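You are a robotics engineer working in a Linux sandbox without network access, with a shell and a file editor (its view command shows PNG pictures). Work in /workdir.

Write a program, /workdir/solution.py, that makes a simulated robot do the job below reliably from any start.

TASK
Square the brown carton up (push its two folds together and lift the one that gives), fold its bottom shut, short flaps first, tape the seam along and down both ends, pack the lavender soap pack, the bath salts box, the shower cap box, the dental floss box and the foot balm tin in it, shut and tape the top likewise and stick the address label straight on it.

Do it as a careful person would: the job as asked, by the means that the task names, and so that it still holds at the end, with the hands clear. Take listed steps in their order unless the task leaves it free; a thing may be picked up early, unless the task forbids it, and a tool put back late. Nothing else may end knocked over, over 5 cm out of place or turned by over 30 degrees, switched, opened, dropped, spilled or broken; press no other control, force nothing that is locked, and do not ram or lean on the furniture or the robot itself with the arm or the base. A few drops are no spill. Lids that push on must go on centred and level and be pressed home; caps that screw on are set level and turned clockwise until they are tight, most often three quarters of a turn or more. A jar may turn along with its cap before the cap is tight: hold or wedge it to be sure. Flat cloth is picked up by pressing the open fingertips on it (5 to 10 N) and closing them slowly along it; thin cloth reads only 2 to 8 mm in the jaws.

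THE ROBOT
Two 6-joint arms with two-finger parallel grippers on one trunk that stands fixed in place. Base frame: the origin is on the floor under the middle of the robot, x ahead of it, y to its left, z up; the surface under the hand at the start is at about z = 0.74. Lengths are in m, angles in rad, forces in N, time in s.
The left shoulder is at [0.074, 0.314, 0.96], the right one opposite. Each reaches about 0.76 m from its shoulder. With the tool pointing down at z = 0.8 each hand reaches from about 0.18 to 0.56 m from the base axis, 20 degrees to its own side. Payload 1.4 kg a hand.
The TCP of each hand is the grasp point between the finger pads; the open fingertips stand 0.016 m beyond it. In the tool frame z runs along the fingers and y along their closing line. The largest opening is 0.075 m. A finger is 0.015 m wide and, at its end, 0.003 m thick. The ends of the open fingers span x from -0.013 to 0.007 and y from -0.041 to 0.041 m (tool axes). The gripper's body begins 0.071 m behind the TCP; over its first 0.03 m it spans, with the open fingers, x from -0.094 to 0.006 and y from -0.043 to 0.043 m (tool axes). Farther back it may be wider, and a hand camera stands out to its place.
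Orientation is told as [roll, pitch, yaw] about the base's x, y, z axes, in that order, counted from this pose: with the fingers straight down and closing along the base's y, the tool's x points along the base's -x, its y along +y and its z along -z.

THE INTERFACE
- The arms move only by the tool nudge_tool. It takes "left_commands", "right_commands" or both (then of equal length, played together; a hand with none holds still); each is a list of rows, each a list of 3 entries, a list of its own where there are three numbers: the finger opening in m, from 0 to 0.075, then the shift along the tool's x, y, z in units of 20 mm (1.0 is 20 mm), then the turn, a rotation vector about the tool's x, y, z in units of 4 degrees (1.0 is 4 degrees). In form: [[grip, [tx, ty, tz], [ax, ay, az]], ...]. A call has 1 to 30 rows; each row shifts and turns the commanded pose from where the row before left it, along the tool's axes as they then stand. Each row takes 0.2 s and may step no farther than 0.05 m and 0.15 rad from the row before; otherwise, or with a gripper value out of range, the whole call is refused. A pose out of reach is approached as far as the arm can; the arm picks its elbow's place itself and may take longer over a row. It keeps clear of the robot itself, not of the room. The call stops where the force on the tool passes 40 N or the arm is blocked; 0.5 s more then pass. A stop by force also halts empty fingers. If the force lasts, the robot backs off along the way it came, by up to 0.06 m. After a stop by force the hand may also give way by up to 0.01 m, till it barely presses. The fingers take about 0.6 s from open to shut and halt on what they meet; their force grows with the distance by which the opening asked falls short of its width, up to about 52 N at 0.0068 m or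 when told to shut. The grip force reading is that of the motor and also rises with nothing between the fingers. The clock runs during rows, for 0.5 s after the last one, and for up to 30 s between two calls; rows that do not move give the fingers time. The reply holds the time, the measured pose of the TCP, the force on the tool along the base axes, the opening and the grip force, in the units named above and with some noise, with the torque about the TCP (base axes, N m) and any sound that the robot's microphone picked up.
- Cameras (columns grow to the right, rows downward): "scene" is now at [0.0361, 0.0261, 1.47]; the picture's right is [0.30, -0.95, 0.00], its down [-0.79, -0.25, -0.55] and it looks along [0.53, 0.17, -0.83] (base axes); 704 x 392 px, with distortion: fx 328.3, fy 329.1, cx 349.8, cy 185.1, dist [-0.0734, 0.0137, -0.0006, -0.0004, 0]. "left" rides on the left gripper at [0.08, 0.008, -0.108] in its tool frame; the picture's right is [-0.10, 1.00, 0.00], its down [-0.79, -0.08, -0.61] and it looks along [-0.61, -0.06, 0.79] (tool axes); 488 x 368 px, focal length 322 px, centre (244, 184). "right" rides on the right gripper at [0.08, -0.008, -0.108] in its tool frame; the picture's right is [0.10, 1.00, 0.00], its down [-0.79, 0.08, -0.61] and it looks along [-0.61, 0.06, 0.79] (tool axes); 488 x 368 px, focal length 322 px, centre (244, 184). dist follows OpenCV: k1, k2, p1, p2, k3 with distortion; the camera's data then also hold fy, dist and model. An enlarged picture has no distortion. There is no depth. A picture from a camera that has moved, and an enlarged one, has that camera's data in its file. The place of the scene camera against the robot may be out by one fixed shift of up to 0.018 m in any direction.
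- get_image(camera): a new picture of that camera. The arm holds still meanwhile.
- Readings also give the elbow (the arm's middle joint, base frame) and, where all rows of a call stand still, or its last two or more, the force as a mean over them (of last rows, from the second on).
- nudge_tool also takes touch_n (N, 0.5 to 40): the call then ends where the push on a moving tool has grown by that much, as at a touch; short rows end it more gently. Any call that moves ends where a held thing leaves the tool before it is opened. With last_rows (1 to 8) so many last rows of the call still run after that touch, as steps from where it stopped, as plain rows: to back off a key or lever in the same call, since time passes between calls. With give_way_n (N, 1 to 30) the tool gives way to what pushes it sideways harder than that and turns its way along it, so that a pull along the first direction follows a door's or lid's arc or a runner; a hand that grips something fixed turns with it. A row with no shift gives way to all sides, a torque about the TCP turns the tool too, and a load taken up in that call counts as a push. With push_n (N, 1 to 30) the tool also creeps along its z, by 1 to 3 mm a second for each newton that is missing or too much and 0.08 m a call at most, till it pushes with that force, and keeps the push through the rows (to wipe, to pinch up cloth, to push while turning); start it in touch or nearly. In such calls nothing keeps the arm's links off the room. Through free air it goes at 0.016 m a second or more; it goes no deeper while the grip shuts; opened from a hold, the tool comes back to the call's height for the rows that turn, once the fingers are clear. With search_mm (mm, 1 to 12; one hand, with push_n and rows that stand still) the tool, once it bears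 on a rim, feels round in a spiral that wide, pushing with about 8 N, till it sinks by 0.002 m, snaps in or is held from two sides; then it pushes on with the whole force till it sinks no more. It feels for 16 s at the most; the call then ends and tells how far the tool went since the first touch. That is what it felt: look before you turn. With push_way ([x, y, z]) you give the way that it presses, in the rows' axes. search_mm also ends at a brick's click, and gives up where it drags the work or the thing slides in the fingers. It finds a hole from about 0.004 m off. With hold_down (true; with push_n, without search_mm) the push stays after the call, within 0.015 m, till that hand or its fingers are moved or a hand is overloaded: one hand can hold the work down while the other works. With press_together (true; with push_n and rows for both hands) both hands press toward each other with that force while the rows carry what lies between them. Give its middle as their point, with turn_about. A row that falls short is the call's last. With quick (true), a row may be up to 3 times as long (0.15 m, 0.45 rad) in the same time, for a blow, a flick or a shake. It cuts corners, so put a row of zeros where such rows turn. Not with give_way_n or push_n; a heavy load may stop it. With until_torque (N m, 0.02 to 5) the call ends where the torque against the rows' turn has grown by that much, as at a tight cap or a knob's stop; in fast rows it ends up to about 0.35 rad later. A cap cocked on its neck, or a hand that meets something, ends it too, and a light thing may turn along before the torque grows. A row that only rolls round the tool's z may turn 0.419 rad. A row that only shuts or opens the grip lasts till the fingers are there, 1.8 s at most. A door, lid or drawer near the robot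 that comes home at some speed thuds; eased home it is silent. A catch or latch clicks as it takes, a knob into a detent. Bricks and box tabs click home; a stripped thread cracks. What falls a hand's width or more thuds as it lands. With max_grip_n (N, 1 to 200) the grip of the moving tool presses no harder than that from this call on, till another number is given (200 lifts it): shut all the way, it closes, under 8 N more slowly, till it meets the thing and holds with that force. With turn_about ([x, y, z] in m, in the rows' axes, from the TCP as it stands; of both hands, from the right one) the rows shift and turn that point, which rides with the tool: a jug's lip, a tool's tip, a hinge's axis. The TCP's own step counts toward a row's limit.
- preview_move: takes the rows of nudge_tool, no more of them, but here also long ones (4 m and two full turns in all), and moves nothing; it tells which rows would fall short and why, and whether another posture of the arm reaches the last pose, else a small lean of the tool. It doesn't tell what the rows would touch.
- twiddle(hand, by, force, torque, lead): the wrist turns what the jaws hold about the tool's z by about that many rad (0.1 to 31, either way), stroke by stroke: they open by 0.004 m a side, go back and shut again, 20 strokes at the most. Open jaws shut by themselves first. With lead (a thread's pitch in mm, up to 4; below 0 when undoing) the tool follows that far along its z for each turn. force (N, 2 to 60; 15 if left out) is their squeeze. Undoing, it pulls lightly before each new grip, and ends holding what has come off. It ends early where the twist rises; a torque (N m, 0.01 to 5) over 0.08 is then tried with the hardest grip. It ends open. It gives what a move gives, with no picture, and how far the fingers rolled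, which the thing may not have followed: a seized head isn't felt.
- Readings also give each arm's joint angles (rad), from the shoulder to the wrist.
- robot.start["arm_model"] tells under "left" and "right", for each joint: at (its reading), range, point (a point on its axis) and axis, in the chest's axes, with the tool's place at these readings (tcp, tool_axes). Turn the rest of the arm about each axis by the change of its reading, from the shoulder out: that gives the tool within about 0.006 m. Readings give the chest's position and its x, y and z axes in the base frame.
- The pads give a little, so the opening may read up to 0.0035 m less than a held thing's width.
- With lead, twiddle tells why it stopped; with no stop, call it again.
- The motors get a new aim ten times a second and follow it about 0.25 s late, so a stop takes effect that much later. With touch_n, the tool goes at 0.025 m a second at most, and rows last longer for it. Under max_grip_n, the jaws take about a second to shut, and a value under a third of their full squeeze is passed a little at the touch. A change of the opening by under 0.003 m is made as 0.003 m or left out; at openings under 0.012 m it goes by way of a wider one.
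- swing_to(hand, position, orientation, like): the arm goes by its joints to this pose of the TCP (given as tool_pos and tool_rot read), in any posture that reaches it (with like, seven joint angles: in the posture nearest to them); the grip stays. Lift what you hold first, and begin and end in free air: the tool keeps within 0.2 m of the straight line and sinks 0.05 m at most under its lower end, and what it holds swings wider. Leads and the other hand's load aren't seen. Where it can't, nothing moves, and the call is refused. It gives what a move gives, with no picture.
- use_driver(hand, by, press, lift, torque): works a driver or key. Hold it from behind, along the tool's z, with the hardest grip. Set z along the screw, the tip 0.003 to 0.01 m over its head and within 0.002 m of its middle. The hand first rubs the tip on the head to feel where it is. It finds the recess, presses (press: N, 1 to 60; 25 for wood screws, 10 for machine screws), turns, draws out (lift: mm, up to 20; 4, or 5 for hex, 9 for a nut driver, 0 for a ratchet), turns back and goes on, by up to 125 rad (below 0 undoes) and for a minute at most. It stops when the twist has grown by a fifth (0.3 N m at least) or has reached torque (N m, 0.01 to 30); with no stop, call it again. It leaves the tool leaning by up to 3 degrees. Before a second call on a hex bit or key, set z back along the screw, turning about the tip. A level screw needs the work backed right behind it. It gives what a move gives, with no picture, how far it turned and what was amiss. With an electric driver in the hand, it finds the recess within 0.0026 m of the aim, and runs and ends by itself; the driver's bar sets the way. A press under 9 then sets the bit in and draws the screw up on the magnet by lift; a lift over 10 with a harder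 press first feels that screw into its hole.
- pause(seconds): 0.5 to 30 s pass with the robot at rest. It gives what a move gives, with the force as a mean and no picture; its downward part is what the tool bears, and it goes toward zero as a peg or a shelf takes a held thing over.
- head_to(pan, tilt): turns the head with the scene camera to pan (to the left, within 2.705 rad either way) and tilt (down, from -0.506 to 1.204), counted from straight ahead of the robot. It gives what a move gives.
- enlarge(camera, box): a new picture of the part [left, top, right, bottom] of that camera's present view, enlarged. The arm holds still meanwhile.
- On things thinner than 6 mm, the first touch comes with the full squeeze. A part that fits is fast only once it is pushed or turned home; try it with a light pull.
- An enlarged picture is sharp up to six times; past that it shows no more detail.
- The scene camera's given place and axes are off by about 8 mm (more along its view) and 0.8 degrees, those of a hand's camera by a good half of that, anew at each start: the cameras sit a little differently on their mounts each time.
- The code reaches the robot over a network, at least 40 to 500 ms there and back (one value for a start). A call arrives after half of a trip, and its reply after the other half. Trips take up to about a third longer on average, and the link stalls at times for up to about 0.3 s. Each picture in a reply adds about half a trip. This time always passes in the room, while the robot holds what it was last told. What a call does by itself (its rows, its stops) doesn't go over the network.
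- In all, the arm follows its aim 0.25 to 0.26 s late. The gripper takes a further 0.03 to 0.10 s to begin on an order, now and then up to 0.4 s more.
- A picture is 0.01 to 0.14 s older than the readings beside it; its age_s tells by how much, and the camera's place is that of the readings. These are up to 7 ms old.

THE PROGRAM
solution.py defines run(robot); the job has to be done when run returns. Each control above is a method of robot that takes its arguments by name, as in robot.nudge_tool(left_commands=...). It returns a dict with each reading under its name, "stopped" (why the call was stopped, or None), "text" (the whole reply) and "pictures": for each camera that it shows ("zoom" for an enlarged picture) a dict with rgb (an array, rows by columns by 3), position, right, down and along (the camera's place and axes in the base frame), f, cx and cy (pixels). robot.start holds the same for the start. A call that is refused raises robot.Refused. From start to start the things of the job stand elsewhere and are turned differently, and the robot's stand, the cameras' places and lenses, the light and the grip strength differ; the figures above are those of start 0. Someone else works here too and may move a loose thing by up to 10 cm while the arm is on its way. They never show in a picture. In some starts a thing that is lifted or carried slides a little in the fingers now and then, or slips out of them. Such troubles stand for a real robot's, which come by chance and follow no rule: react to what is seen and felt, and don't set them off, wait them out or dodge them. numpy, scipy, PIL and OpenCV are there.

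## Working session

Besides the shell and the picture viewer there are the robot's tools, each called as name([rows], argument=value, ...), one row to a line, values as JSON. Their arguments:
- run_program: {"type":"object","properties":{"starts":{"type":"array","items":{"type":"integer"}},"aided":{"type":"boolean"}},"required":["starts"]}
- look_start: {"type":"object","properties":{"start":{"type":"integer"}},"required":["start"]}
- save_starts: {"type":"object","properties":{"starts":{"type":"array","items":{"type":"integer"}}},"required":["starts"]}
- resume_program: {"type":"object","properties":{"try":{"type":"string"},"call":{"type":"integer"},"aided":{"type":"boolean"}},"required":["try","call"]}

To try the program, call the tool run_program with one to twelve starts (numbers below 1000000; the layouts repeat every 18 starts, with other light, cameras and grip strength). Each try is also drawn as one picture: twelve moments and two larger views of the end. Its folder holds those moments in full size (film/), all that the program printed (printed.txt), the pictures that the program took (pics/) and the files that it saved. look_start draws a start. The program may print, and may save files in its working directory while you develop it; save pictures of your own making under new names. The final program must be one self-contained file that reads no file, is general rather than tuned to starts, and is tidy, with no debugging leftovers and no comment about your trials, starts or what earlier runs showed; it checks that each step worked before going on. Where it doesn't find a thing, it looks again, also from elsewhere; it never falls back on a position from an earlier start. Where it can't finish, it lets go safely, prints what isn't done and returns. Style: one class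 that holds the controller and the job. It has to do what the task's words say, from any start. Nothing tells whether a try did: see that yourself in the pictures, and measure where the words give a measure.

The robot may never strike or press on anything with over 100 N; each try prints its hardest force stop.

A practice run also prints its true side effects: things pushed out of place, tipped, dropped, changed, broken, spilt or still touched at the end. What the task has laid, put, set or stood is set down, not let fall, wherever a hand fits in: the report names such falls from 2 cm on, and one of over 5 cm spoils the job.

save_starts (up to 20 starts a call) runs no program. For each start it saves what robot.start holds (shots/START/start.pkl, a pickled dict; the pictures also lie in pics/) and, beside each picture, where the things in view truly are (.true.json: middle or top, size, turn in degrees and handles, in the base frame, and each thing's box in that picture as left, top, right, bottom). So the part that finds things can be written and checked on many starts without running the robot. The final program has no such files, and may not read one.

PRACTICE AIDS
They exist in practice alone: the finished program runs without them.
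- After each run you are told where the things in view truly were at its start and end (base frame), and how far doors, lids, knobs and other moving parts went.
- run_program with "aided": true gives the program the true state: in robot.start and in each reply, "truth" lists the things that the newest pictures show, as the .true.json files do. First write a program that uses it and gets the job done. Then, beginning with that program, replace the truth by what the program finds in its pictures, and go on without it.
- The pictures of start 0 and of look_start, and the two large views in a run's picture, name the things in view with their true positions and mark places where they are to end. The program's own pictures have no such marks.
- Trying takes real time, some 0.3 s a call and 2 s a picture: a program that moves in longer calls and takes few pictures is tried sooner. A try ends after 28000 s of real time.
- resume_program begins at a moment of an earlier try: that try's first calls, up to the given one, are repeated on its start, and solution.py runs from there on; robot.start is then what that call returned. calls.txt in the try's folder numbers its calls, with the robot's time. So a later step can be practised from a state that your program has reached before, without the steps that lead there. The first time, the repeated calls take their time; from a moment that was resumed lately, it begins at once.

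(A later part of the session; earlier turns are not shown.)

```bash
cd /workdir && wc -l src/*.py && cat src/a_head.py
```

```text
   602 src/a_head.py
   271 src/b_motion.py
   161 src/c_finding.py
   187 src/c_vision.py
   242 src/d_square.py
    93 src/e_fold.py
   229 src/e_move.py
   199 src/f_tape.py
   109 src/g_pack.py
    85 src/h_label.py
    51 src/w_job.py
    84 src/x_dev.py
  2313 total
from contextlib import suppress

import cv2
import numpy as np
from scipy.optimize import least_squares
from scipy.spatial.transform import Rotation

X, Y, Z = np.eye(3)
DEG = np.pi / 180
TABLE = 0.74
SIDE = {'left': 1, 'right': -1}
HANDS = tuple(SIDE)
OTHER = {'left': 'right', 'right': 'left'}
DOWN = np.diag([-1.0, 1.0, -1.0])

# Arm: link lengths, joint ranges, joint stiffness and the lead that overcomes each joint's friction.
UPPER_ARM, FOREARM, FOREARM_BEND = 0.264, np.hypot(0.245, 0.06), np.arctan2(0.06, 0.245)
WRIST_DROP, WRIST_TO_TCP = 0.074, np.array([0.044, 0.0, 0.1663])
Q_MIN = np.array([-2.583, -1.536, 0.035, -1.536, 0.035, -2.059])
Q_MAX = np.array([3.019, 2.059, 3.054, 1.536, 3.107, 2.059])
STIFFNESS = np.array([80.0, 80.0, 80.0, 10.0, 10.0, 10.0])
FRICTION_LEAD = np.array([0.005, 0.012, 0.009, 0.010, 0.007, 0.006])
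TIP, OPEN = 0.016, 0.075

# Balls (x, y, z, radius) that fill the palm and one finger, in tool axes.
PALM = np.array([(-.044, 0, -.135, .033), (-.044, 0, -.105, .033), (-.075, 0, -.092, .02),
                 (.08, 0, -.114, .02), (.048, 0, -.116, .012), (.02, 0, -.116, .014)]
                + [(x, y, -.072, .015) for x in (-.009, -.032, -.056, -.079) for y in (-.029, .029)])
FINGER = np.array([(x, .011, -.054, .013) for x in (-.009, -.032, -.056, -.079)]
                  + [(-.007, .008, -.033, .01), (-.026, .008, -.033, .01), (-.045, .007, -.033, .009),
                     (-.005, .003, -.014, .007), (-.018, .003, -.014, .007), (-.031, .003, -.016, .007),
                     (-.003, .002, 0, .005), (-.015, .002, 0, .005), (-.003, .001, .012, .004)])
FINGERTIPS = np.r_[35:41, 48:54]


class Trouble(Exception):
    """A step of the job did not work."""


# Geometry. Nearly all of it also works on arrays of points, angles and poses.

def vec(*values):
    return np.stack(np.broadcast_arrays(*values), -1).astype(float)


def unit(v):
    return np.asarray(v, float) / np.linalg.norm(v, axis=-1, keepdims=True)


def from_rotvec(w):
    return Rotation.from_rotvec(np.reshape(w, (-1, 3))).as_matrix().reshape(np.shape(w) + (3,))


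def rotvec(R):
    return Rotation.from_matrix(R.reshape(-1, 3, 3)).as_rotvec().reshape(R.shape[:-1])


def wrap(angle, period=360):
    return (angle + period / 2) % period - period / 2


def pose(p=(0, 0, 0), R=np.eye(3)):
    T = np.zeros(np.broadcast_shapes(np.shape(p)[:-1], R.shape[:-2]) + (4, 4))
    T[..., :3, :3], T[..., :3, 3], T[..., 3, 3] = R, p, 1
    return T


def moved(x, y, z):
    return pose(vec(x, y, z))


def spun(axis, degrees):
    return pose(R=from_rotvec(np.multiply.outer(degrees, axis) * DEG))


def flat_pose(x, y, yaw, z=TABLE):
    return moved(x, y, z) @ spun(Z, yaw)


def place(T):
    return T[..., :3, 3]


def yaw_of(T):
    return np.arctan2(T[..., 1, 0], T[..., 0, 0]) / DEG


def inv(T):
    return np.linalg.inv(T)


def apply(T, points):
    points = np.asarray(points, float)
    return points @ np.swapaxes(T[..., :3, :3], -1, -2) + (place(T) if points.ndim == 1 else place(T)[..., None, :])


def raised(T, height):
    return moved(0, 0, height) @ T


def leaning(azimuth, tilt, spin=0):
    """A tool pose with the fingertips at the origin, leaning from straight down toward an azimuth."""
    return spun(Z, azimuth) @ spun(-Y, tilt) @ pose(R=DOWN) @ spun(-Z, spin) @ moved(0, 0, -TIP)


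def between(start, end, share):
    share = np.asarray(share, float)[..., None]
    w = rotvec((inv(start) @ end)[..., :3, :3])
    return pose(place(start) + share * (place(end) - place(start)), start[..., :3, :3] @ from_rotvec(share * w))


def line(start, end, step=0.02, turn_step=0.1):
    """Poses along the straight way from start to end, without start."""
    change = inv(start) @ end
    count = np.ceil(max(np.linalg.norm(place(change)) / step, np.linalg.norm(rotvec(change[:3, :3])) / turn_step, 1))
    return between(start, end, np.arange(1, count + 1) / count)


def joined(*ways):
    """One way (..., poses, 4, 4) out of several, one after the other."""
    ways = [way[None] if way.ndim == 2 else way for way in ways]
    front = np.broadcast_shapes(*(way.shape[:-3] for way in ways))
    return np.concatenate([np.broadcast_to(way, front + way.shape[-3:]) for way in ways], -3)


def chain(hand, q):
    """Points on the joint axes, the axes, the TCP and the tool axes for joint angles (..., 6)."""
    side, q = SIDE[hand], np.asarray(q, float)
    q0, q1, q2, q3, q4, q5 = (q[..., i, None] for i in range(6))
    out = np.cos(q0) * X - side * np.sin(q0) * Y
    across = np.cross(Z, out)

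    def risen(angle):
        return np.sin(angle) * out + np.cos(angle) * Z

    base = vec(0.06, 0.3 * side, 0.96) + 0 * out
    shoulder = base + 0.02 * out
    elbow = shoulder + UPPER_ARM * risen(q1)
    knuckle = elbow + FOREARM * risen(q1 + q2 - FOREARM_BEND)
    up, ahead = risen(q1 + q2 + q3 - np.pi), risen(q1 + q2 + q3 - np.pi / 2)
    wrist = knuckle - WRIST_DROP * up
    yaw, roll = side * (q4 - np.pi / 2), side * q5
    back = np.cos(yaw) * up - np.sin(yaw) * across
    beside = np.cos(yaw) * across + np.sin(yaw) * up
    R = np.stack([-np.cos(roll) * ahead - np.sin(roll) * beside,
                  np.cos(roll) * beside - np.sin(roll) * ahead, -back], -1)
    points = np.stack([base, shoulder, elbow, knuckle, wrist, wrist], -2)
    axes = np.stack([-side * Z + 0 * out, across, across, across, side * ahead, side * back], -2)
    return points, axes, wrist + R @ WRIST_TO_TCP, R


def forward(hand, q):
    return pose(*chain(hand, q)[2:])


def inverse(hand, T):
    """Joint angles for tool poses (..., 4, 4) and their least margin to a limit (below 0: out of reach)."""
    side, R = SIDE[hand], T[..., :3, :3]
    d = T[..., :3, 3] - R @ WRIST_TO_TCP - vec(0.06, 0.3 * side, 0.96)
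    azimuth = np.arctan2(d[..., 1], d[..., 0])
    out = np.cos(azimuth)[..., None] * X + np.sin(azimuth)[..., None] * Y
    across = np.cross(Z, out)
    back = -R[..., 2]
    pitch = np.arctan2((back * out).sum(-1), back[..., 2])
    yaw = -np.arcsin(np.clip((back * across).sum(-1), -1, 1))
    roll = np.arctan2(-(R[..., 0] * across).sum(-1), (R[..., 1] * across).sum(-1))
    r = np.hypot(d[..., 0], d[..., 1]) - 0.02 + WRIST_DROP * np.sin(pitch)
    z = d[..., 2] + WRIST_DROP * np.cos(pitch)
    cosine = (r * r + z * z - UPPER_ARM ** 2 - FOREARM ** 2) / (2 * UPPER_ARM * FOREARM)
    bend = np.arccos(np.clip(cosine, -1, 1))
    q1 = np.arctan2(r, z) - np.arctan2(FOREARM * np.sin(bend), UPPER_ARM + FOREARM * np.cos(bend))
    q2 = bend + FOREARM_BEND
    wrist = wrap(pitch - q1 - q2 + np.pi, 2 * np.pi)
    q = np.stack([-side * azimuth, q1, q2, wrist, np.pi / 2 + side * yaw, side * roll], -1)
    margin = np.minimum(np.minimum(q - Q_MIN, Q_MAX - q).min(-1), bend - 0.25)
    return q, margin - np.maximum(np.abs(cosine) - 1, 0)


def bend_for(hand, q, push):
    """How far the joints give under a push: a force, then its place on the tool, then a moment."""
    if push is None:
        return 0
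    points, axes, tcp, R = chain(hand, q)
    size = push.shape[-1]
    at = tcp + (R @ (Z * TIP if size == 3 else push[..., 3:6])[..., None])[..., 0]
    torques = (np.cross(axes, at[..., None, :] - points) * push[..., None, :3]).sum(-1)
    return (torques + ((axes * push[..., None, 6:]).sum(-1) if size == 9 else 0)) / STIFFNESS


def arm_balls(hand, q, opening, extra=None):
    """Centres (..., n, 3) and radii of the balls that fill an arm and what it holds."""
    points, axes, tcp, R = chain(hand, q)
    shoulder, elbow, knuckle, wrist = (points[..., i, :] for i in range(1, 5))
    along = unit(knuckle - elbow)
    above = np.cos(FOREARM_BEND) * np.cross(along, axes[..., 2, :]) + np.sin(FOREARM_BEND) * along
    root, ahead = elbow + 0.06 * above, axes[..., 4, :] * SIDE[hand]
    balls = [(shoulder + (elbow - shoulder) * t, .045) for t in (.3, .55, .8, 1)]
    balls += [(root + (knuckle - root) * t, r)
              for t, r in ((.1, .048), (.3, .043), (.5, .04), (.7, .037), (.85, .037), (1, .042))]
    balls += [(wrist + .062 * ahead, .042), (wrist + .05 * ahead + .04 * unit(knuckle - wrist), .04),
              (wrist, .036), (wrist + .03 * ahead, .036)]
    finger = FINGER + vec(0, opening / 2, 0, 0)
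    local = np.vstack([PALM, finger, finger * vec(1, -1, 1, 1)] + ([] if extra is None else [extra]))
    centres = tcp[..., None, :] + local[:, :3] @ np.swapaxes(R, -1, -2)
    return (np.concatenate([np.stack([c for c, _ in balls], -2), centres], -2),
            np.r_[[r for _, r in balls], local[:, 3]])


def ball_gap(centres, radii, others, sizes):
    a, b = centres.astype(np.float32), np.swapaxes(others, -1, -2).astype(np.float32)
    gaps = a @ (-2 * b)
    gaps += np.einsum('...i,...i', a, a)[..., None]
    gaps += np.einsum('...ij,...ij->...j', b, b)[..., None, :] + 1e-6
    np.sqrt(gaps, out=gaps)
    gaps -= (radii[:, None] + sizes).astype(np.float32)
    return gaps.reshape(gaps.shape[:-2] + (-1,)).min(-1)


def block(low, high, T=np.eye(4)):
    """An obstacle: the pose of its middle and its half sizes."""
    low, high = vec(*low), vec(*high)
    return T @ pose((low + high) / 2), (high - low) / 2


def block_distance(obstacle, points):
    T, half = (np.asarray(part, np.float32) for part in obstacle)
    turn = np.swapaxes(T[..., :3, :3], -1, -2)
    local = turn @ np.swapaxes(np.asarray(points, np.float32), -1, -2) - turn @ T[..., :3, 3:]
    x, y, z = (np.abs(local[..., i, :]) - half[i] for i in range(3))
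    outside = np.sqrt(np.maximum(x, 0) ** 2 + np.maximum(y, 0) ** 2 + np.maximum(z, 0) ** 2)
    return outside + np.minimum(np.maximum(np.maximum(x, y), z), 0)


CORNERS = np.array([(x, y, z) for x in (-1, 1) for y in (-1, 1) for z in (-1, 1)], float)

# Carton: inner length and width, card thickness, and for long and short flaps the hinge's distance from the middle.
# Its frame lies in its middle: x along the long walls, z toward the end that is worked on.
# The shear is the angle between the front wall and the left one: 2 degrees when flat, 90 when square.
LENGTH, WIDTH, CARD, FLAP = 0.22, 0.15, 0.0035, 0.076
HINGE, SLOT, FLAT = (0.0503, 0.0461), 0.003, 2.0
OVERBEND, SLIDING = 135.0, 8.0
TOUCH, FOLD_FORCE, FOLD_OPENING, GRIP_DEPTH = 0.057, 3.7, 0.062, 0.027
FOLDING_RANGES = [(52, 65), (12, 32)] * 2
FRONT, RIGHT, BACK, LEFT = range(4)
UPPER, LOWER = range(2)


def wall_frame(shear, wall):
    """The middle of a wall's inner face: x along the wall, y inward."""
    if wall % 2:
        return spun(Z, 90 * wall - 90) @ moved(LENGTH / 2, 0, 0) @ spun(Z, shear)
    return spun(Z, 90 * wall) @ pose(-WIDTH / 2 * vec(np.cos(shear * DEG), np.sin(shear * DEG), 0))


def flap_frame(shear, wall, angle, end=UPPER):
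    """The middle of a flap's hinge: x along it, z toward the flap's edge. The angle counts inward."""
    return wall_frame(shear, wall) @ spun(Y, 180 * end) @ moved(0, -CARD / 2, HINGE[wall % 2]) @ spun(-X, angle)


def carton_panels(shear, flaps=np.zeros((2, 4))):
    """The four walls, the upper flaps and the lower flaps as blocks."""
    halves = [LENGTH / 2, WIDTH / 2] * 2
    walls = [block((-half - 0.001, -CARD, -HINGE[i % 2]), (half + 0.001, 0, HINGE[i % 2]), wall_frame(shear, i))
             for i, half in enumerate(halves)]
    return walls + [block((SLOT - half, -CARD / 2, 0), (half - SLOT, CARD / 2, FLAP),
                          flap_frame(shear, i, flaps[end][i], end))
                    for end in (UPPER, LOWER) for i, half in enumerate(halves)]


def standing(x, y, yaw, tilt=90.0, lift=0.0):
    """The carton's frame when it stands on its lower flaps, or, while flat, leans at a tilt from the table."""
    height = (HINGE[0] + FLAP) * np.sin(tilt * DEG) + (CARD + WIDTH / 2 * np.sin(FLAT * DEG)) * np.cos(tilt * DEG)
    return flat_pose(x, y, yaw, TABLE + height + lift) @ spun(X, 90 - tilt)


def lying(x, y, yaw):
    return standing(x, y, yaw, 0.0)


def carton_points(carton, shear):
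    """Points spread over the walls and the straight flaps."""
    grid = vec(np.linspace(-0.5, 0.25, 4)[:, None], 0, vec(-0.126, -0.05, 0.05, 0.126)).reshape(-1, 3)
    return np.concatenate([apply(carton @ wall_frame(shear, wall), grid * ((LENGTH, WIDTH)[wall % 2], 0, 1))
                           for wall in range(4)], -2)


def corners_of(blocks):
    return np.concatenate([apply(T, CORNERS * half) for T, half in blocks], -2)


def rim_of(T, half):
    """Points on the edges of a block."""
    steps = np.linspace(-1, 1, 5)
    grid = vec(steps[:, None, None], steps[:, None], steps).reshape(-1, 3)
    return apply(T, grid[(np.abs(grid) == 1).sum(1) > 1] * half)


def seam_of(carton):
    """The middle of the upper seam: x along it, toward the end that lies away from the robot and to its right."""
    return carton @ moved(0, 0, HINGE[0] + CARD / 2) @ spun(Z, 180 * (carton[..., 0, 0] < carton[..., 1, 0]))


def folder(carton, hand, angle, first_tilt, last_tilt, gap=0.0):
    """The short flap on a hand's side at an angle, and the tool with both fingertips on its back."""
    hinge = carton @ spun(Z, 180 * (carton[..., 1, 0] * SIDE[hand] < 0)) @ flap_frame(90.0, RIGHT, 0.0)
    tilt = first_tilt + (last_tilt - first_tilt) * np.clip((angle - 85) / 60, 0, 1)
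    point = place(spun(-X, angle) @ moved(0, -0.008 - gap, TOUCH))
    return hinge @ spun(-X, angle), hinge @ pose(point) @ leaning(90, tilt) @ moved(0.003, 0, 0.006)


def glide(keys, counts):
    """Values that go straight from each key (a list of numbers) to the next, in so many steps."""
    keys = [vec(*key) for key in keys]
    keys = [key[None] if key.ndim == 1 else key for key in keys]
    keys = np.broadcast_arrays(*keys)
    parts = [a + (b - a) * np.arange(1, n + 1)[:, None] / n for a, b, n in zip(keys, keys[1:], counts) if n]
    return np.moveaxis(np.concatenate(parts, -2), -1, 0)


def rest_after(peak):
    """The angle that a flap keeps after it was bent to a peak."""
    return 0.68 * peak - 9.5


def flap_grip(along, depth, side, skew):
    """The tool in a flap's frame, with the fingertips so deep over its edge. side's sign puts the camera."""
    return moved(along, 0, FLAP - depth) @ leaning(90 + 90 * np.sign(side), skew)


def placed(T, blocks):
    return [(T @ B, half) for B, half in blocks]


# Tape gun, lying on its side: x along the handle toward the head, z up from the table.
ROLL, ROLL_RADIUS = vec(0.036, 0.008, 0.031), 0.054
ROLLER, ROLLER_RADIUS = vec(0.1415, -0.0505, 0.031), 0.012
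HANDLE_Y, HANDLE_WIDTH = -0.0178, 0.022
GUN_BLOCKS = [block((-.1535, -.029, 0), (-.03, -.007, .047)), block((-.018, -.046, 0), (.09, .062, .058)),
              block((.09, -.0625, 0), (.1535, -.015, .058))]
GUN_BALLS = np.array([(x, HANDLE_Y, .029, .02) for x in (-.138, -.11, -.08, -.05)]
                     + [(.036 + .04 * np.cos(a), .008 + .04 * np.sin(a), z, .018)
                        for a in np.arange(10) * np.pi / 5 for z in (.014, .044)]
                     + [(x, y, z, .014) for x, y in ((.1415, -.0505), (.11, -.036)) for z in (.012, .031, .048)])
# To tape with the gun, the hand takes it with the camera over the roll.
TAPING = moved(-0.036, HANDLE_Y, 0.007) @ leaning(0, 15, 180)
CARRYING_RANGES = [(-0.09, -0.055), (10, 45)]

# The roller's distance from the carton's middle on an end wall, the tape's length down it, the pitch that cuts.
ROLLED, TAIL, LAST_TAIL, CUTTING = LENGTH / 2 + CARD + ROLLER_RADIUS, 0.05, 0.057, 66.0
# Pitches of the gun and the place where the left hand changes its hold; then the left hand's two holds.
TAPING_RANGES = [(85, 105), (65, 100), (-0.01, 0.05), (60, 90), (22, 38), (22, 38),
                 (-0.08, -0.04), (15, 50), (-0.082, 0.04), (-110, 30), (20, 55), (40, 220)]
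SHUTTING, HOLD_DOWN, HOLD_OPENING = 17.0, 13.0, 0.04
# Where a lower long flap is gripped at its end; the ranges of a grip on a free edge and of the tipped carton's place.
CORNER_GRIP = 0.089
TIPPING_RANGES = [(-0.08, 0.08), (-1, 1), (-65, 65), (0.3, 0.55), (-0.28, 0.15), (-120, 120)]


def pressing(surface, x, y, *lean):
    """The half open tool with its lower fingertip on a level surface."""
    T = leaning(*lean)
    return surface @ moved(x, y, 0.001 + HOLD_OPENING / 2 * np.abs(T[..., 2, 1])) @ T


def lifted(T):
    return raised(T @ moved(0, 0, -0.018), 0.012)


def carrying(along, tilt):
    """A grasp for moving the gun on the table, with the camera over the handle."""
    return moved(along, HANDLE_Y, 0.007) @ leaning(0, tilt)


def corner_grip(wall, end, height, tilt):
    """The tool at one end of a long flap, reaching in through the slot between the flaps."""
    return flap_frame(90.0, wall, 0.0) @ flap_grip(end * CORNER_GRIP, height, end, 180 - tilt)


def roller_push(seam, along, upward):
    force = np.multiply(seam[..., :3, 0], along[..., None]) + upward[..., None] * Z
    return np.concatenate(np.broadcast_arrays(force, apply(inv(TAPING), ROLLER)), -1)


def gun_at(seam, x, z, pitch):
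    """The gun with its roller's axis at x, z in the seam's plane and its head pitched down."""
    return seam @ moved(x, 0, z) @ spun(Y, pitch) @ spun(X, 90) @ pose(-ROLLER)


# The goods with their sizes, and the two rows in which they are packed: each thing's place along the carton.
GOODS = {'lavender soap pack': vec(0.075, 0.05, 0.028), 'bath salts box': vec(0.07, 0.045, 0.038),
         'shower cap box': vec(0.062, 0.045, 0.022), 'dental floss box': vec(0.05, 0.045, 0.02),
         'foot balm tin': vec(0.051, 0.051, 0.025)}
ROWS = [{'lavender soap pack': 0.048, 'bath salts box': -0.05},
        {'shower cap box': 0.066, 'dental floss box': -0.072, 'foot balm tin': -0.006}]
ROW = 0.037
# Place and tilt of the grasp; turn, lean and pitch of the thing as it is set down; where the way into the carton begins.
PACKING_RANGES = [(-0.6, 0.6), (-20, 42), (-8, 8), (0, 18), (-10, 10), (-0.07, 0.07), (-0.05, 0.02), (-35, 5), (-1, 1)]
GOODS_GRIP = 12


def box_of(size):
    return block(size * (-0.5, -0.5, 0), size * (0.5, 0.5, 1))


def balls_of(name, grasp):
    """Balls, in tool axes, that fill the gun or one of the goods."""
    balls = vec(vec(-0.2, 0.2) * GOODS[name][0], 0, GOODS[name][2] / 2, 0.03) if name in GOODS else GUN_BALLS
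    return np.column_stack([apply(inv(grasp), balls[:, :3]), balls[:, 3]])


def floor_of(carton):
    """The middle of the upright carton's floor: x along it, y away from the left shoulder."""
    away = ((place(carton) - vec(0.06, 0.3, 0)) * carton[..., :3, 1]).sum(-1)
    return carton @ moved(0, 0, CARD / 2 - HINGE[1]) @ spun(Z, 180 * (away < 0))


def goods_grasp(size, along, tilt):
    return moved(along * (size[0] - 0.05), 0, size[2] - 0.014) @ leaning(0, tilt) @ moved(0.002, 0, 0)


def turned_grasp(name, turn, along, tilt, step=180):
    """A grasp on one of the goods, turned about it in steps, or freely on the round tin."""
    return spun(Z, turn if name == 'foot balm tin' else step * np.round(turn / step)) @ goods_grasp(GOODS[name], along, tilt)


def way_in(carton, size, spot, shares, spin, lean, pitch, start_x, start_y, start_lean, flip):
    """The poses of one of the goods on its way from above the flaps (share 1) to its place (share 0)."""
    turn = spun(Z, spin) @ spun(X, lean + start_lean * shares) @ spun(Y, pitch) @ spun(Z, 180 * (flip > 0))
    lift = (np.abs(turn[..., 2, :2]) * size[:2] / 2).sum(-1) + 0.185 * shares
    return floor_of(carton) @ moved(spot + start_x * shares, ROW + start_y * shares, lift) @ turn


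# Address label: x along it, away from the end that sticks out of the feeder; how deep the fingers take that end.
LABEL, LABEL_DEPTH, FEEDER_TOP = vec(0.114, 0.076), 0.014, 0.075
FEEDER = [block((-0.034, -0.06, 0), (0.085, 0.06, FEEDER_TOP)), block((-0.057, -0.038, 0.07), (0, 0.038, FEEDER_TOP))]
# The hand's azimuth and side, the label's pitch as it is taken and as it is laid, and its turn on the carton.
LABELLING_RANGES = [(-80, 80), (-1, 1), (3, 30), (15, 50), (-1, 1)]


def label_place(carton, turn, azimuth):
    """Where the label goes: along the seam and mostly on the flap on the hand's side."""
    return seam_of(carton) @ spun(Z, 180 * (turn > 0)) @ moved(0, -0.028 * np.sign(azimuth), 0)


def label_grip(azimuth, side, pitch, back=0.0, height=0.0):
    """The tool at the label's free end, in the label's frame, with that end bent up by a pitch."""
    sine = np.sin(azimuth * DEG)
    tip = moved(-0.01 * np.abs(sine), -0.022 * sine, 0) @ leaning(azimuth, 90, 90 * np.sign(side)) @ moved(0.003, 0, 0)
    return moved(LABEL_DEPTH - LABEL[0] / 2 - back, 0, height) @ spun(Y, pitch) @ tip


# The workplace, in a frame at the column's corner on the table: x into the niche, y along the column's face.
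TABLE_FRONT, TABLE_LEFT, TABLE_RIGHT, TABLE_BACK = -0.325, 0.41, -0.81, 0.22
FURNITURE = [block((0, 0, -0.1), (0.7, TABLE_LEFT, 1.5)), block((-0.06, 0.28, 0.3), (0, 0.46, 1.5)),
             block((-1.5, -1.5, -1), (1, TABLE_RIGHT, 1.5)), block((TABLE_BACK, -1, 0), (0.7, 0, 0.35))]
# Its lines at table height (x + iy), with the table to their left: beyond them it is brighter (0) or warmer (1).
TABLE_LINES = [(0.01j, 0.4j, 16, 0), (0.3, 0.01, 12, 0), (TABLE_LEFT * 1j - 0.01, TABLE_LEFT * 1j - 0.31, 8, 1),
               (TABLE_FRONT + 0.4j, TABLE_FRONT - 0.8j, 16, 1), (TABLE_RIGHT * 1j - 0.3, TABLE_RIGHT * 1j + 0.4, 8, 1)]


def ring(x, y, z, radius, count=24):
    angles = np.arange(count) * 2 * np.pi / count
    return vec(x + radius * np.cos(angles), y + radius * np.sin(angles), z)


def box_points(size):
    return corners_of([box_of(size)])


# How the things look: hue and its spread, saturations to try (brightnesses, for the label), points of their hull.
LOOKS = {'carton': (38, 14, (0.22, 0.3), box_points(vec(LENGTH + WIDTH + 0.002, 2 * (HINGE[0] + FLAP), 0.008))),
         'gun': (-148, 18, (0.3, 0.42), np.vstack([corners_of([block((-.151, -.028, .017), (-.025, -.008, .045))]),
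                                                    ring(0.036, 0.008, 0.052, 0.036)])),
         'handle': (-148, 18, (0.3, 0.42), corners_of([block((-0.063, -0.01, 0.017), (0.063, 0.01, 0.045))])),
         'label': (0, 180, (1.25, 1.6, 2.1, 2.7), box_points(vec(*LABEL, 0)) + FEEDER_TOP * Z),
         'lavender soap pack': (-87, 30, (0.2, 0.3), box_points(GOODS['lavender soap pack'])),
         'shower cap box': (-23, 26, (0.2, 0.3), box_points(GOODS['shower cap box'])),
         'foot balm tin': (22, 15, (0.5, 0.75), np.vstack([ring(0, 0, z, 0.0255) for z in (0, 0.025)])),
         'dental floss box': (124, 28, (0.2, 0.3), box_points(GOODS['dental floss box'])),
         'bath salts box': (176, 19, (0.25, 0.4), box_points(GOODS['bath salts box']))}
SHAPES = {'gun': GUN_BLOCKS, 'label': FEEDER, **{name: [box_of(size)] for name, size in GOODS.items()}}


def colours(rgb):
    """Hue, saturation and brightness, all from the logarithms of the three channels."""
    r, g, b = np.moveaxis(np.log(cv2.GaussianBlur(rgb, (0, 0), 0.7) + 3), -1, 0)
    tint = r - (g + b) / 2 + 0.866j * (g - b)
    return np.angle(tint, deg=True), np.abs(tint), (r + g + b) / 3


def fit_hull(picture, pixels, shape):
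    """The pose on the table at which a convex shape covers some pixels, the misfit, and the share in plain view."""
    top, eye, ways = TABLE + shape[:, 2].max(), place(picture['pose']), ring(0, 0, 0, 1, 48)
    reach = on_level(picture, pixels, top) @ ways.T
    ends = pixels[reach.argmax(0)]
    outward = unit(project(picture, on_level(picture, ends, top) + 0.002 * ways) - ends)
    plain = sample(picture['clear'], ends[:, None] + outward[:, None] * vec(2, 4)[:, None]).min(1) > 0.99
    spots = np.tile(np.r_[on_level(picture, pixels, top).mean(0)[:2], 0], (360, 1))
    levers = np.column_stack([ways[:, :2], np.ones(48)])
    for scale in (1, 0.02, 0.008, 0.004, 0.002):
        points = apply(flat_pose(spots[:, 0], spots[:, 1], np.arange(360) - 180), shape) - eye
        miss = reach.max(0) - ((eye + points * (top - eye[2]) / points[..., 2:]) @ ways.T).max(1) - spots[:, 2:]
        weights = np.where(plain | (miss > 0), 1, 0.002) / (1 + (miss / scale) ** 2)
        normal = np.einsum('ni,ij,ik->njk', weights, levers, levers) + np.diag([0.01, 0.01, 12])
        spots += np.linalg.solve(normal, ((weights * miss) @ levers - 12 * spots * Z)[..., None])[..., 0]
    misfit = (np.minimum(np.abs(miss), 0.03) * (plain | (miss > 0))).sum(1) / max(plain.sum(), 1) + np.abs(spots[:, 2]) / 2
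    best = misfit.argmin()
    return flat_pose(*spots[best, :2], best - 180), misfit[best], plain.mean()


def camera_pose(picture):
    axes = Rotation.from_matrix(np.column_stack([picture[k] for k in ('right', 'down', 'along')])).as_matrix()
    return pose(picture['position'], axes)


def project(picture, points):
    """Pixels (0 is the middle of the first one) of points in the base frame."""
    p = apply(inv(picture['pose']), points)
    x, y = (p[..., i] / np.maximum(p[..., 2], 0.01) for i in (0, 1))
    return np.stack([picture['cx'] + picture['f'] * x, picture['cy'] + picture['f'] * y], -1) - 0.5


def rays(picture, pixels):
    d = (np.asarray(pixels, float) + 0.5 - (picture['cx'], picture['cy'])) / picture['f']
    return unit(np.concatenate([d, np.ones_like(d[..., :1])], -1) @ picture['pose'][:3, :3].T)


def on_level(picture, pixels, z):
    d, eye = rays(picture, pixels), picture['pose'][:3, 3]
    return eye + d * (z - eye[2]) / d[..., 2:]


def sample(image, pixels, outside=0):
    pixels = np.asarray(pixels, np.float32)
    return cv2.remap(image, pixels[..., 0], pixels[..., 1], cv2.INTER_LINEAR, borderValue=[outside] * 4)


def silhouette(picture, blocks, scale=1):
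    mask = np.zeros(np.array(picture['rgb'].shape[:2]) * scale, np.uint8)
    for T, half in blocks:
        corners = (project(picture, apply(T, CORNERS * half)) + 0.5) * scale - 0.5
        cv2.fillConvexPoly(mask, cv2.convexHull(np.clip(corners * 8, -1e6, 1e6).astype(np.int32)), 255, shift=3)
    return mask


def outline(picture, blocks, spacing=0.008):
    """Points on the outline of some blocks: the block's number, the point in it, and the outward way in the picture."""
    numbers, points, normals, pixels = [], [], [], []
    for number, (T, half) in enumerate(blocks):
        eye = apply(inv(T), picture['pose'][:3, 3])
        for axis in np.flatnonzero(half > 0.005):
            b, c = (axis + 1) % 3, (axis + 2) % 3
            for sb, sc in ((1, 1), (1, -1), (-1, 1), (-1, -1)):
                if (sb * eye[b] > half[b]) == (sc * eye[c] > half[c]):
                    continue
                local = np.zeros((int(2 * half[axis] / spacing) + 1, 3))
                local[:, axis] = np.linspace(0.003 - half[axis], half[axis] - 0.003, len(local))
                local[:, b], local[:, c] = sb * half[b], sc * half[c]
                at = project(picture, apply(T, local))
                way = unit(at[-1] - at[0] + 1e-9)
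                normal = vec(way[1], -way[0])
                normal *= np.sign(normal @ (at.mean(0) - project(picture, T[:3, 3])))
                numbers += [number] * len(local)
                points += list(local)
                normals += [normal] * len(local)
                pixels += list(at)
    numbers, points, normals, pixels = map(np.array, (numbers, points, normals, pixels))
    beyond = pixels[:, None] + normals[:, None] * vec(1.0, 2.5, 4.5)[:, None]
    keep = sample(silhouette(picture, blocks, 2), beyond * 2 + 0.5).max(1) < 128
    return numbers[keep], points[keep], normals[keep], pixels[keep]


def card_map(rgb):
    """How much each pixel looks like brown card, from 0 to 1."""
    r, g, b = np.moveaxis(cv2.GaussianBlur(rgb, (0, 0), 0.6), -1, 0)
    total = r + g + b + 6
    warmth = (r - b) / total
    hue = (g - b) / np.maximum(r - b, 1)
    return (np.clip((warmth - 0.05) / 0.07, 0, 1) * np.clip((0.36 - warmth) / 0.05, 0, 1)
            * np.clip((0.33 - np.abs(hue - 0.55)) / 0.1, 0, 1)).astype(np.float32)


def find_edges(picture, pixels, normals, reach):
    """Looks along the normals for the place where card ends. Gives the offsets and which of them count."""
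    along = np.arange(-reach - 4, reach + 4.01, 0.5)
    sideways = normals[:, ::-1] * (1, -1)
    grid = pixels[:, None] + normals[:, None] * along[:, None]
    card = sum(sample(picture['card'], grid + k * sideways[:, None]) for k in (-1.5, 0, 1.5)) / 3
    clear = sample(picture['clear'], grid)
    total, hidden = np.cumsum(card, 1), np.cumsum(clear < 0.99, 1)
    score = (2 * total[:, 8:-8] - total[:, :-16] - total[:, 16:]) / 8
    score *= hidden[:, 16:] == hidden[:, :-16]
    best = (score - 0.3 * np.abs(along[8:-8]) / (reach + 2)).argmax(1)
    rows = np.arange(len(best))
    offset = along[8:-8][best] + 0.25
    near = pixels[:, None] + normals[:, None] * (offset[:, None] + np.arange(-3, 3.01, 0.5))[..., None]
    warm = sum(sample(picture['warm'], near + k * sideways[:, None]) for k in (-1.5, 0, 1.5))
    drop = np.maximum(warm[:, :-1] - warm[:, 1:], 0) ** 2
    offset += drop @ np.arange(-2.75, 3, 0.5) / (drop.sum(1) + 1e-6)
    return offset, score[rows, best] > 0.5
```

```bash
cd /workdir && cat src/b_motion.py
```

```text
class Packer:
    """Controls the two arms and does the packing job."""

    def __init__(self, robot):
        self.robot = robot
        self.state = dict(robot.start)
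        self.random = np.random.default_rng(0)
        self.room = {'robot': [block((-.2, -.41, .855), (.15, .41, .895)), block((-.1, -.05, .89), (.05, .05, 1.55))],
                     'table': [block((-1, -2, 0), (2, 2, TABLE))]}
        self.table, self.overview, self.gun_home, self.rolling = None, None, None, None
        self.things, self.packed, self.weight = {}, {}, 1.0
        self.carton, self.shear, self.flaps = None, FLAT, np.zeros((2, 4))
        self.opening = {hand: self.state[hand + '_grip_width'] for hand in HANDS}
        self.carried, self.held, self.load = (dict.fromkeys(HANDS) for _ in range(3))
        self.errors = {'scene': np.zeros(6), 'left': np.zeros(12), 'right': np.zeros(12)}
        self.mounts = {hand: inv(self.read_pose(hand)) @ camera_pose(self.state['pictures'][hand]) for hand in HANDS}
        self.aim, self.command, self.lead = {}, {}, {hand: np.zeros(6) for hand in HANDS}
        for hand in HANDS:
            self.restart(hand)

    # ---------------------------------------------------------------- arm control

    def read_pose(self, hand):
        axes = Rotation.from_euler('xyz', self.state[hand + '_tool_rot']).as_matrix() @ DOWN
        return pose(self.state[hand + '_tool_pos'], axes)

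    def joint_error(self, hand):
        """How far the links truly stand from what the motors read: fixed offsets and the first joint's play."""
        return self.errors[hand][:6] - vec(0.6 * self.lead[hand][0], 0, 0, 0, 0, 0)

    def joints(self, hand):
        return inverse(hand, self.read_pose(hand))[0] + self.joint_error(hand)

    def tool(self, hand):
        return forward(hand, self.joints(hand))

    def tip(self, hand):
        return apply(self.tool(hand), Z * TIP)

    def aimed(self, hand):
        return forward(hand, self.aim[hand])

    def force(self, hand, point=Z * TIP):
        """The force on a point of the tool, from how far each joint is bent away from its command."""
        q = inverse(hand, self.read_pose(hand))[0]
        points, axes, tcp, R = chain(hand, q)
        bent = q - inverse(hand, self.command[hand])[0] + self.lead[hand] + bend_for(hand, q, self.load[hand])
        levers = np.cross(axes, tcp + R @ point - points) / (STIFFNESS * FRICTION_LEAD)[:, None]
        return np.linalg.lstsq(levers, bent / FRICTION_LEAD, rcond=None)[0]

    def restart(self, hand):
        """Takes the measured pose as the commanded one, as the robot does after a stop."""
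        self.command[hand] = self.read_pose(hand)
        self.aim[hand], self.lead[hand] = self.joints(hand), np.zeros(6)

    def synchronise(self, hand):
        """Tells the robot the commanded pose outright, since rows only add to it. The hand has to be in free air."""
        T = self.command[hand]
        angles = Rotation.from_matrix(T[:3, :3] @ DOWN).as_euler('xyz')
        self.state.update(self.robot.swing_to(hand=hand, position=place(T).tolist(), orientation=angles.tolist(),
                                              like=self.state[hand + '_joint angles']))

    def rows_for(self, hand, steps):
        """Rows for steps of (joint angles, opening, force to push with), with friction and load fed forward."""
        rows = []
        for q, opening, push in steps:
            change = q - self.aim[hand]
            self.lead[hand] = np.clip(self.lead[hand] + 6 * change, -FRICTION_LEAD, FRICTION_LEAD)
            bend = bend_for(hand, q, push) + bend_for(hand, q, self.load[hand])
            motors = q - self.joint_error(hand) + self.lead[hand] + bend
            goal = forward(hand, np.clip(motors, Q_MIN + 0.01, Q_MAX - 0.01))
            parts = []
            for T in line(self.command[hand], goal, 0.049, 0.148):
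                step = inv(self.command[hand]) @ T
                parts.append([float(np.clip(opening, 0, OPEN)), (step[:3, 3] / 0.02).tolist(),
                              (rotvec(step[:3, :3]) / (4 * DEG)).tolist()])
                self.command[hand] = T
            rows.append(parts)
            self.aim[hand], self.opening[hand] = q, opening
        return rows

    def play(self, steps, **options):
        """Plays joint steps for one hand or both together."""
        count = max(map(len, steps.values()))
        parts = {hand: self.rows_for(hand, s + s[-1:] * (count - len(s))) for hand, s in steps.items()}
        self.dcheck()
        rows = {hand: [] for hand in steps}
        for k in range(count):
            longest = max(len(parts[hand][k]) for hand in steps)
            for hand in steps:
                part = parts[hand][k]
                rows[hand] += part + [[part[-1][0], [0, 0, 0], [0, 0, 0]]] * (longest - len(part))
        for first in range(0, max(map(len, rows.values())), 30):
            commands = {hand + '_commands': r[first:first + 30] for hand, r in rows.items()}
            self.state.update(self.robot.nudge_tool(**commands, **options))
            self.dwatch()
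            if self.state['stopped']:
                for hand in HANDS:
                    self.restart(hand)
                raise Trouble(f"the arm was stopped: {self.state['stopped']}")

    def steps(self, hand, poses, opening=None, push=None):
        q, margin = inverse(hand, np.array(poses))
        if margin.min() < -0.15:
            raise Trouble(f'the {hand} hand cannot reach that far')
        pushes = push if np.ndim(push) == 2 else [push] * len(q)
        return [(one, self.opening[hand] if opening is None else opening, push) for one, push in zip(q, pushes)]

    def follow(self, hand, poses, opening=None, push=None, **options):
        self.play({hand: self.steps(hand, poses, opening, push)}, **options)

    def grip(self, hand, opening, **options):
        self.follow(hand, [self.aimed(hand)] * 2, opening, **options)

    def move(self, hand, goal, step=0.02, opening=None, push=None, **options):
        """Moves one hand in a straight line."""
        self.follow(hand, line(self.aimed(hand), goal, step), opening, push, **options)

    # ---------------------------------------------------------------- way finding

    def clearance(self, hand, q, ignore=(), opening=None, other=True, more=(), held=None):
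        """Least distance of the arm at joint angles (..., 6) from the room, from more blocks and from the other arm."""
        centres, radii = arm_balls(hand, q, self.opening[hand] if opening is None else opening,
                                   self.held[hand] if held is None else held)
        centres, least = centres.astype(np.float32), np.full(centres.shape[:-2], 1.0)
        if 'tips' in ignore:
            centres, radii = np.delete(centres, FINGERTIPS, -2), np.delete(radii, FINGERTIPS)
        for name, blocks in {**self.room, 'more': more}.items():
            first = 4 if name == 'robot' else 0
            for obstacle in () if name in ignore else blocks:
                least = np.minimum(least, (block_distance(obstacle, centres[..., first:, :]) - radii[first:]).min(-1))
        least = np.minimum(least, ball_gap(centres[..., 14:, :], radii[14:], centres[..., :8, :], radii[:8]) + 0.01)
        if other is not False:
            mate = OTHER[hand]
            theirs = arm_balls(mate, self.aim[mate] if other is True else other, self.opening[mate], self.held[mate])
            least = np.minimum(least, ball_gap(centres, radii, *theirs) - 0.01)
        return least

    def rate(self, hand, ways, ignore=('tips',), push=None, **options):
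        """How much room each of some ways (..., poses, 4, 4) leaves: to obstacles, and to joint limits (a tenth)."""
        q, margin = inverse(hand, ways)
        room = np.minimum(margin / 10, self.clearance(hand, q, ignore, **options))
        if push is not None:
            q = q + bend_for(hand, q, push)
            limits = np.minimum(q - Q_MIN, Q_MAX - q).min(-1) / 10
            options.update(more=(), held=np.empty((0, 4)))
            room = np.minimum(np.minimum(room, limits), self.clearance(hand, q, set(self.room) - {'robot'}, **options))
        return room.min(-1)

    def free_space(self, points, ignore=()):
        """How far points (..., poses, n, 3) stay from the things on the table."""
        return np.min([block_distance(obstacle, points).min((-1, -2)) for name, blocks in self.room.items()
                       for obstacle in blocks if name != 'table' and name not in ignore], 0)

    def search(self, rating, ranges, enough=-np.inf):
        """The numbers within their ranges that rate best, and that rate. It tries anew while that is not enough.

        Clouds of random trials move toward their best members and shrink; the worse half is dropped now and then.
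        """
        low, high = np.array(ranges, float).T
        best, best_rate = None, -np.inf

        def rated(trials):
            nonlocal best, best_rate
            numbers = low + trials.reshape(-1, len(low)) * (high - low)
            rates = rating(*numbers.T[..., None])
            if rates.max() > best_rate:
                best, best_rate = numbers[rates.argmax()], rates.max()
            return rates.reshape(trials.shape[:-1])

        for _ in range(3):
            trials = self.random.random((3, 192, len(low)))
            middles = np.vstack(trials)[np.argsort(-np.concatenate([rated(part) for part in trials]))[:12], None]
            spreads = np.full(middles.shape, 0.18)
            for k in range(6 + len(low)):
                size = 192 // len(middles)
                trials = np.clip(middles + spreads * self.random.normal(size=(len(middles), size, len(low))), 0, 1)
                rates = rated(trials)
                elite = np.take_along_axis(trials, np.argsort(-rates)[:, :size // 5, None], 1)
                weights = np.log((size // 5 + 0.5) / np.arange(1, size // 5 + 1))[None]
                weights /= weights.sum()
                spreads = np.sqrt(0.6 * spreads ** 2 + 0.4 * weights @ (elite - middles) ** 2)
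                middles = weights @ elite
                if (k + 1) % (2 + len(low) // 6) == 0:
                    kept = np.argsort(-rates.max(1))[:max(len(middles) // 2, 1)]
                    middles, spreads = middles[kept], spreads[kept]
            if best_rate >= enough:
                break
        return best, best_rate

    def demand(self, rate, purpose):
        if rate < -0.006:
            raise Trouble(f'there is no room to {purpose}')

    def plan(self, hand, goal, ignore=(), gap=0.025):
        """A way through joint space that keeps clear of everything (two trees grown toward each other)."""
        start = self.aim[hand]
        ends = np.array([start, goal])
        end_gaps = np.minimum(self.clearance(hand, ends, ignore), gap) - 0.002
        weights = vec(1, 1, 0.8, 0.5, 0.4, 0.3)

        def free(a, b):
            count = int(np.abs((b - a) * weights).max() / 0.02) + 2
            q = np.linspace(a, b, count)
            away = np.abs((q[:, None] - ends) * weights).max(-1)
            needed = np.minimum((end_gaps + 0.08 * away).min(-1), gap)
            return all((self.clearance(hand, q[i::3], ignore) >= needed[i::3]).all() for i in range(min(3, count)))

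        if free(start, goal):
            return [start, goal]
        trees = [([start], [None]), ([goal], [None])]
        low = np.maximum(ends.min(0) - 0.9, Q_MIN + vec(.1, .1, .5, .1, .1, .1))
        high = np.minimum(ends.max(0) + 0.9, Q_MAX - 0.1)

        def nearest(tree, q):
            return int(np.linalg.norm((np.array(tree[0]) - q) * weights, axis=1).argmin())

        def branch(tree, i):
            return [] if i is None else branch(tree, tree[1][i]) + [tree[0][i]]

        for attempt in range(1500):
            tree, mate = trees[attempt % 2], trees[1 - attempt % 2]
            wish = self.random.uniform(low, high)
            i = nearest(tree, wish)
            reach = wish - tree[0][i]
            new = tree[0][i] + reach * min(1, self.random.uniform(0.05, 0.4) / np.linalg.norm(reach * weights))
            if not free(tree[0][i], new):
                continue
            tree[0].append(new)
            tree[1].append(i)
            j = nearest(mate, new)
            if free(new, mate[0][j]):
                way = branch(tree, len(tree[0]) - 1) + branch(mate, j)[::-1]
                way = way[::-1] if attempt % 2 else way
                for _ in range(25):
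                    if len(way) > 2:
                        a, b = sorted(self.random.choice(len(way) - 1, 2, replace=False))
                        p, q = (way[k] + (way[k + 1] - way[k]) * self.random.random() for k in (a, b))
                        if free(p, q):
                            way = way[:a + 1] + [p, q] + way[b + 1:]
                return way
        if gap < 0.005:
            raise Trouble(f'there is no free way for the {hand} arm')
        return self.plan(hand, goal, ignore, gap / 2)

    def travel(self, hand, goal, opening=None, ignore=(), pace=1.0):
        """Takes the hand to a pose through free air."""
        q, margin = inverse(hand, goal)
        if margin < 0:
            raise Trouble(f'the {hand} hand cannot reach that far')
        opening = self.opening[hand] if opening is None else opening
        self.opening[hand] = max(opening, self.opening[hand])
        self.room['carton'] = self.panels()
        try:
            way = self.plan(hand, q, ignore)
        finally:
            del self.room['carton']
        fine = np.vstack([np.linspace(a, b, 40) for a, b in zip(way, way[1:])])
        _, _, tcp, R = chain(hand, fine)
        rows = np.r_[0, np.cumsum(np.maximum(np.linalg.norm(np.diff(tcp, axis=0), axis=1) / 0.04,
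                                             np.linalg.norm(np.diff(R, axis=0), axis=(1, 2)) / 0.18))] / pace
        marks = rows[-1] - np.r_[np.linspace(rows[-1], 1, int(rows[-1]) + 1)[1:], 0.4, 0.1, 0]
        path = np.column_stack([np.interp(marks, rows, column) for column in fine.T])
        self.play({hand: [(one, opening, None) for one in path]})
        if np.abs((self.joints(hand) - q) / FRICTION_LEAD).max() > 9:
            print('?desync', hand, r1(self.joints(hand) - q))
            self.restart(hand)
            self.synchronise(hand)
            raise Trouble(f'the {hand} arm has not followed its command')
        print('~', r1((self.joints(hand) - q) / FRICTION_LEAD, 1), end='') if np.abs((self.joints(hand) - q) / FRICTION_LEAD).max() > 2.5 else 0
```

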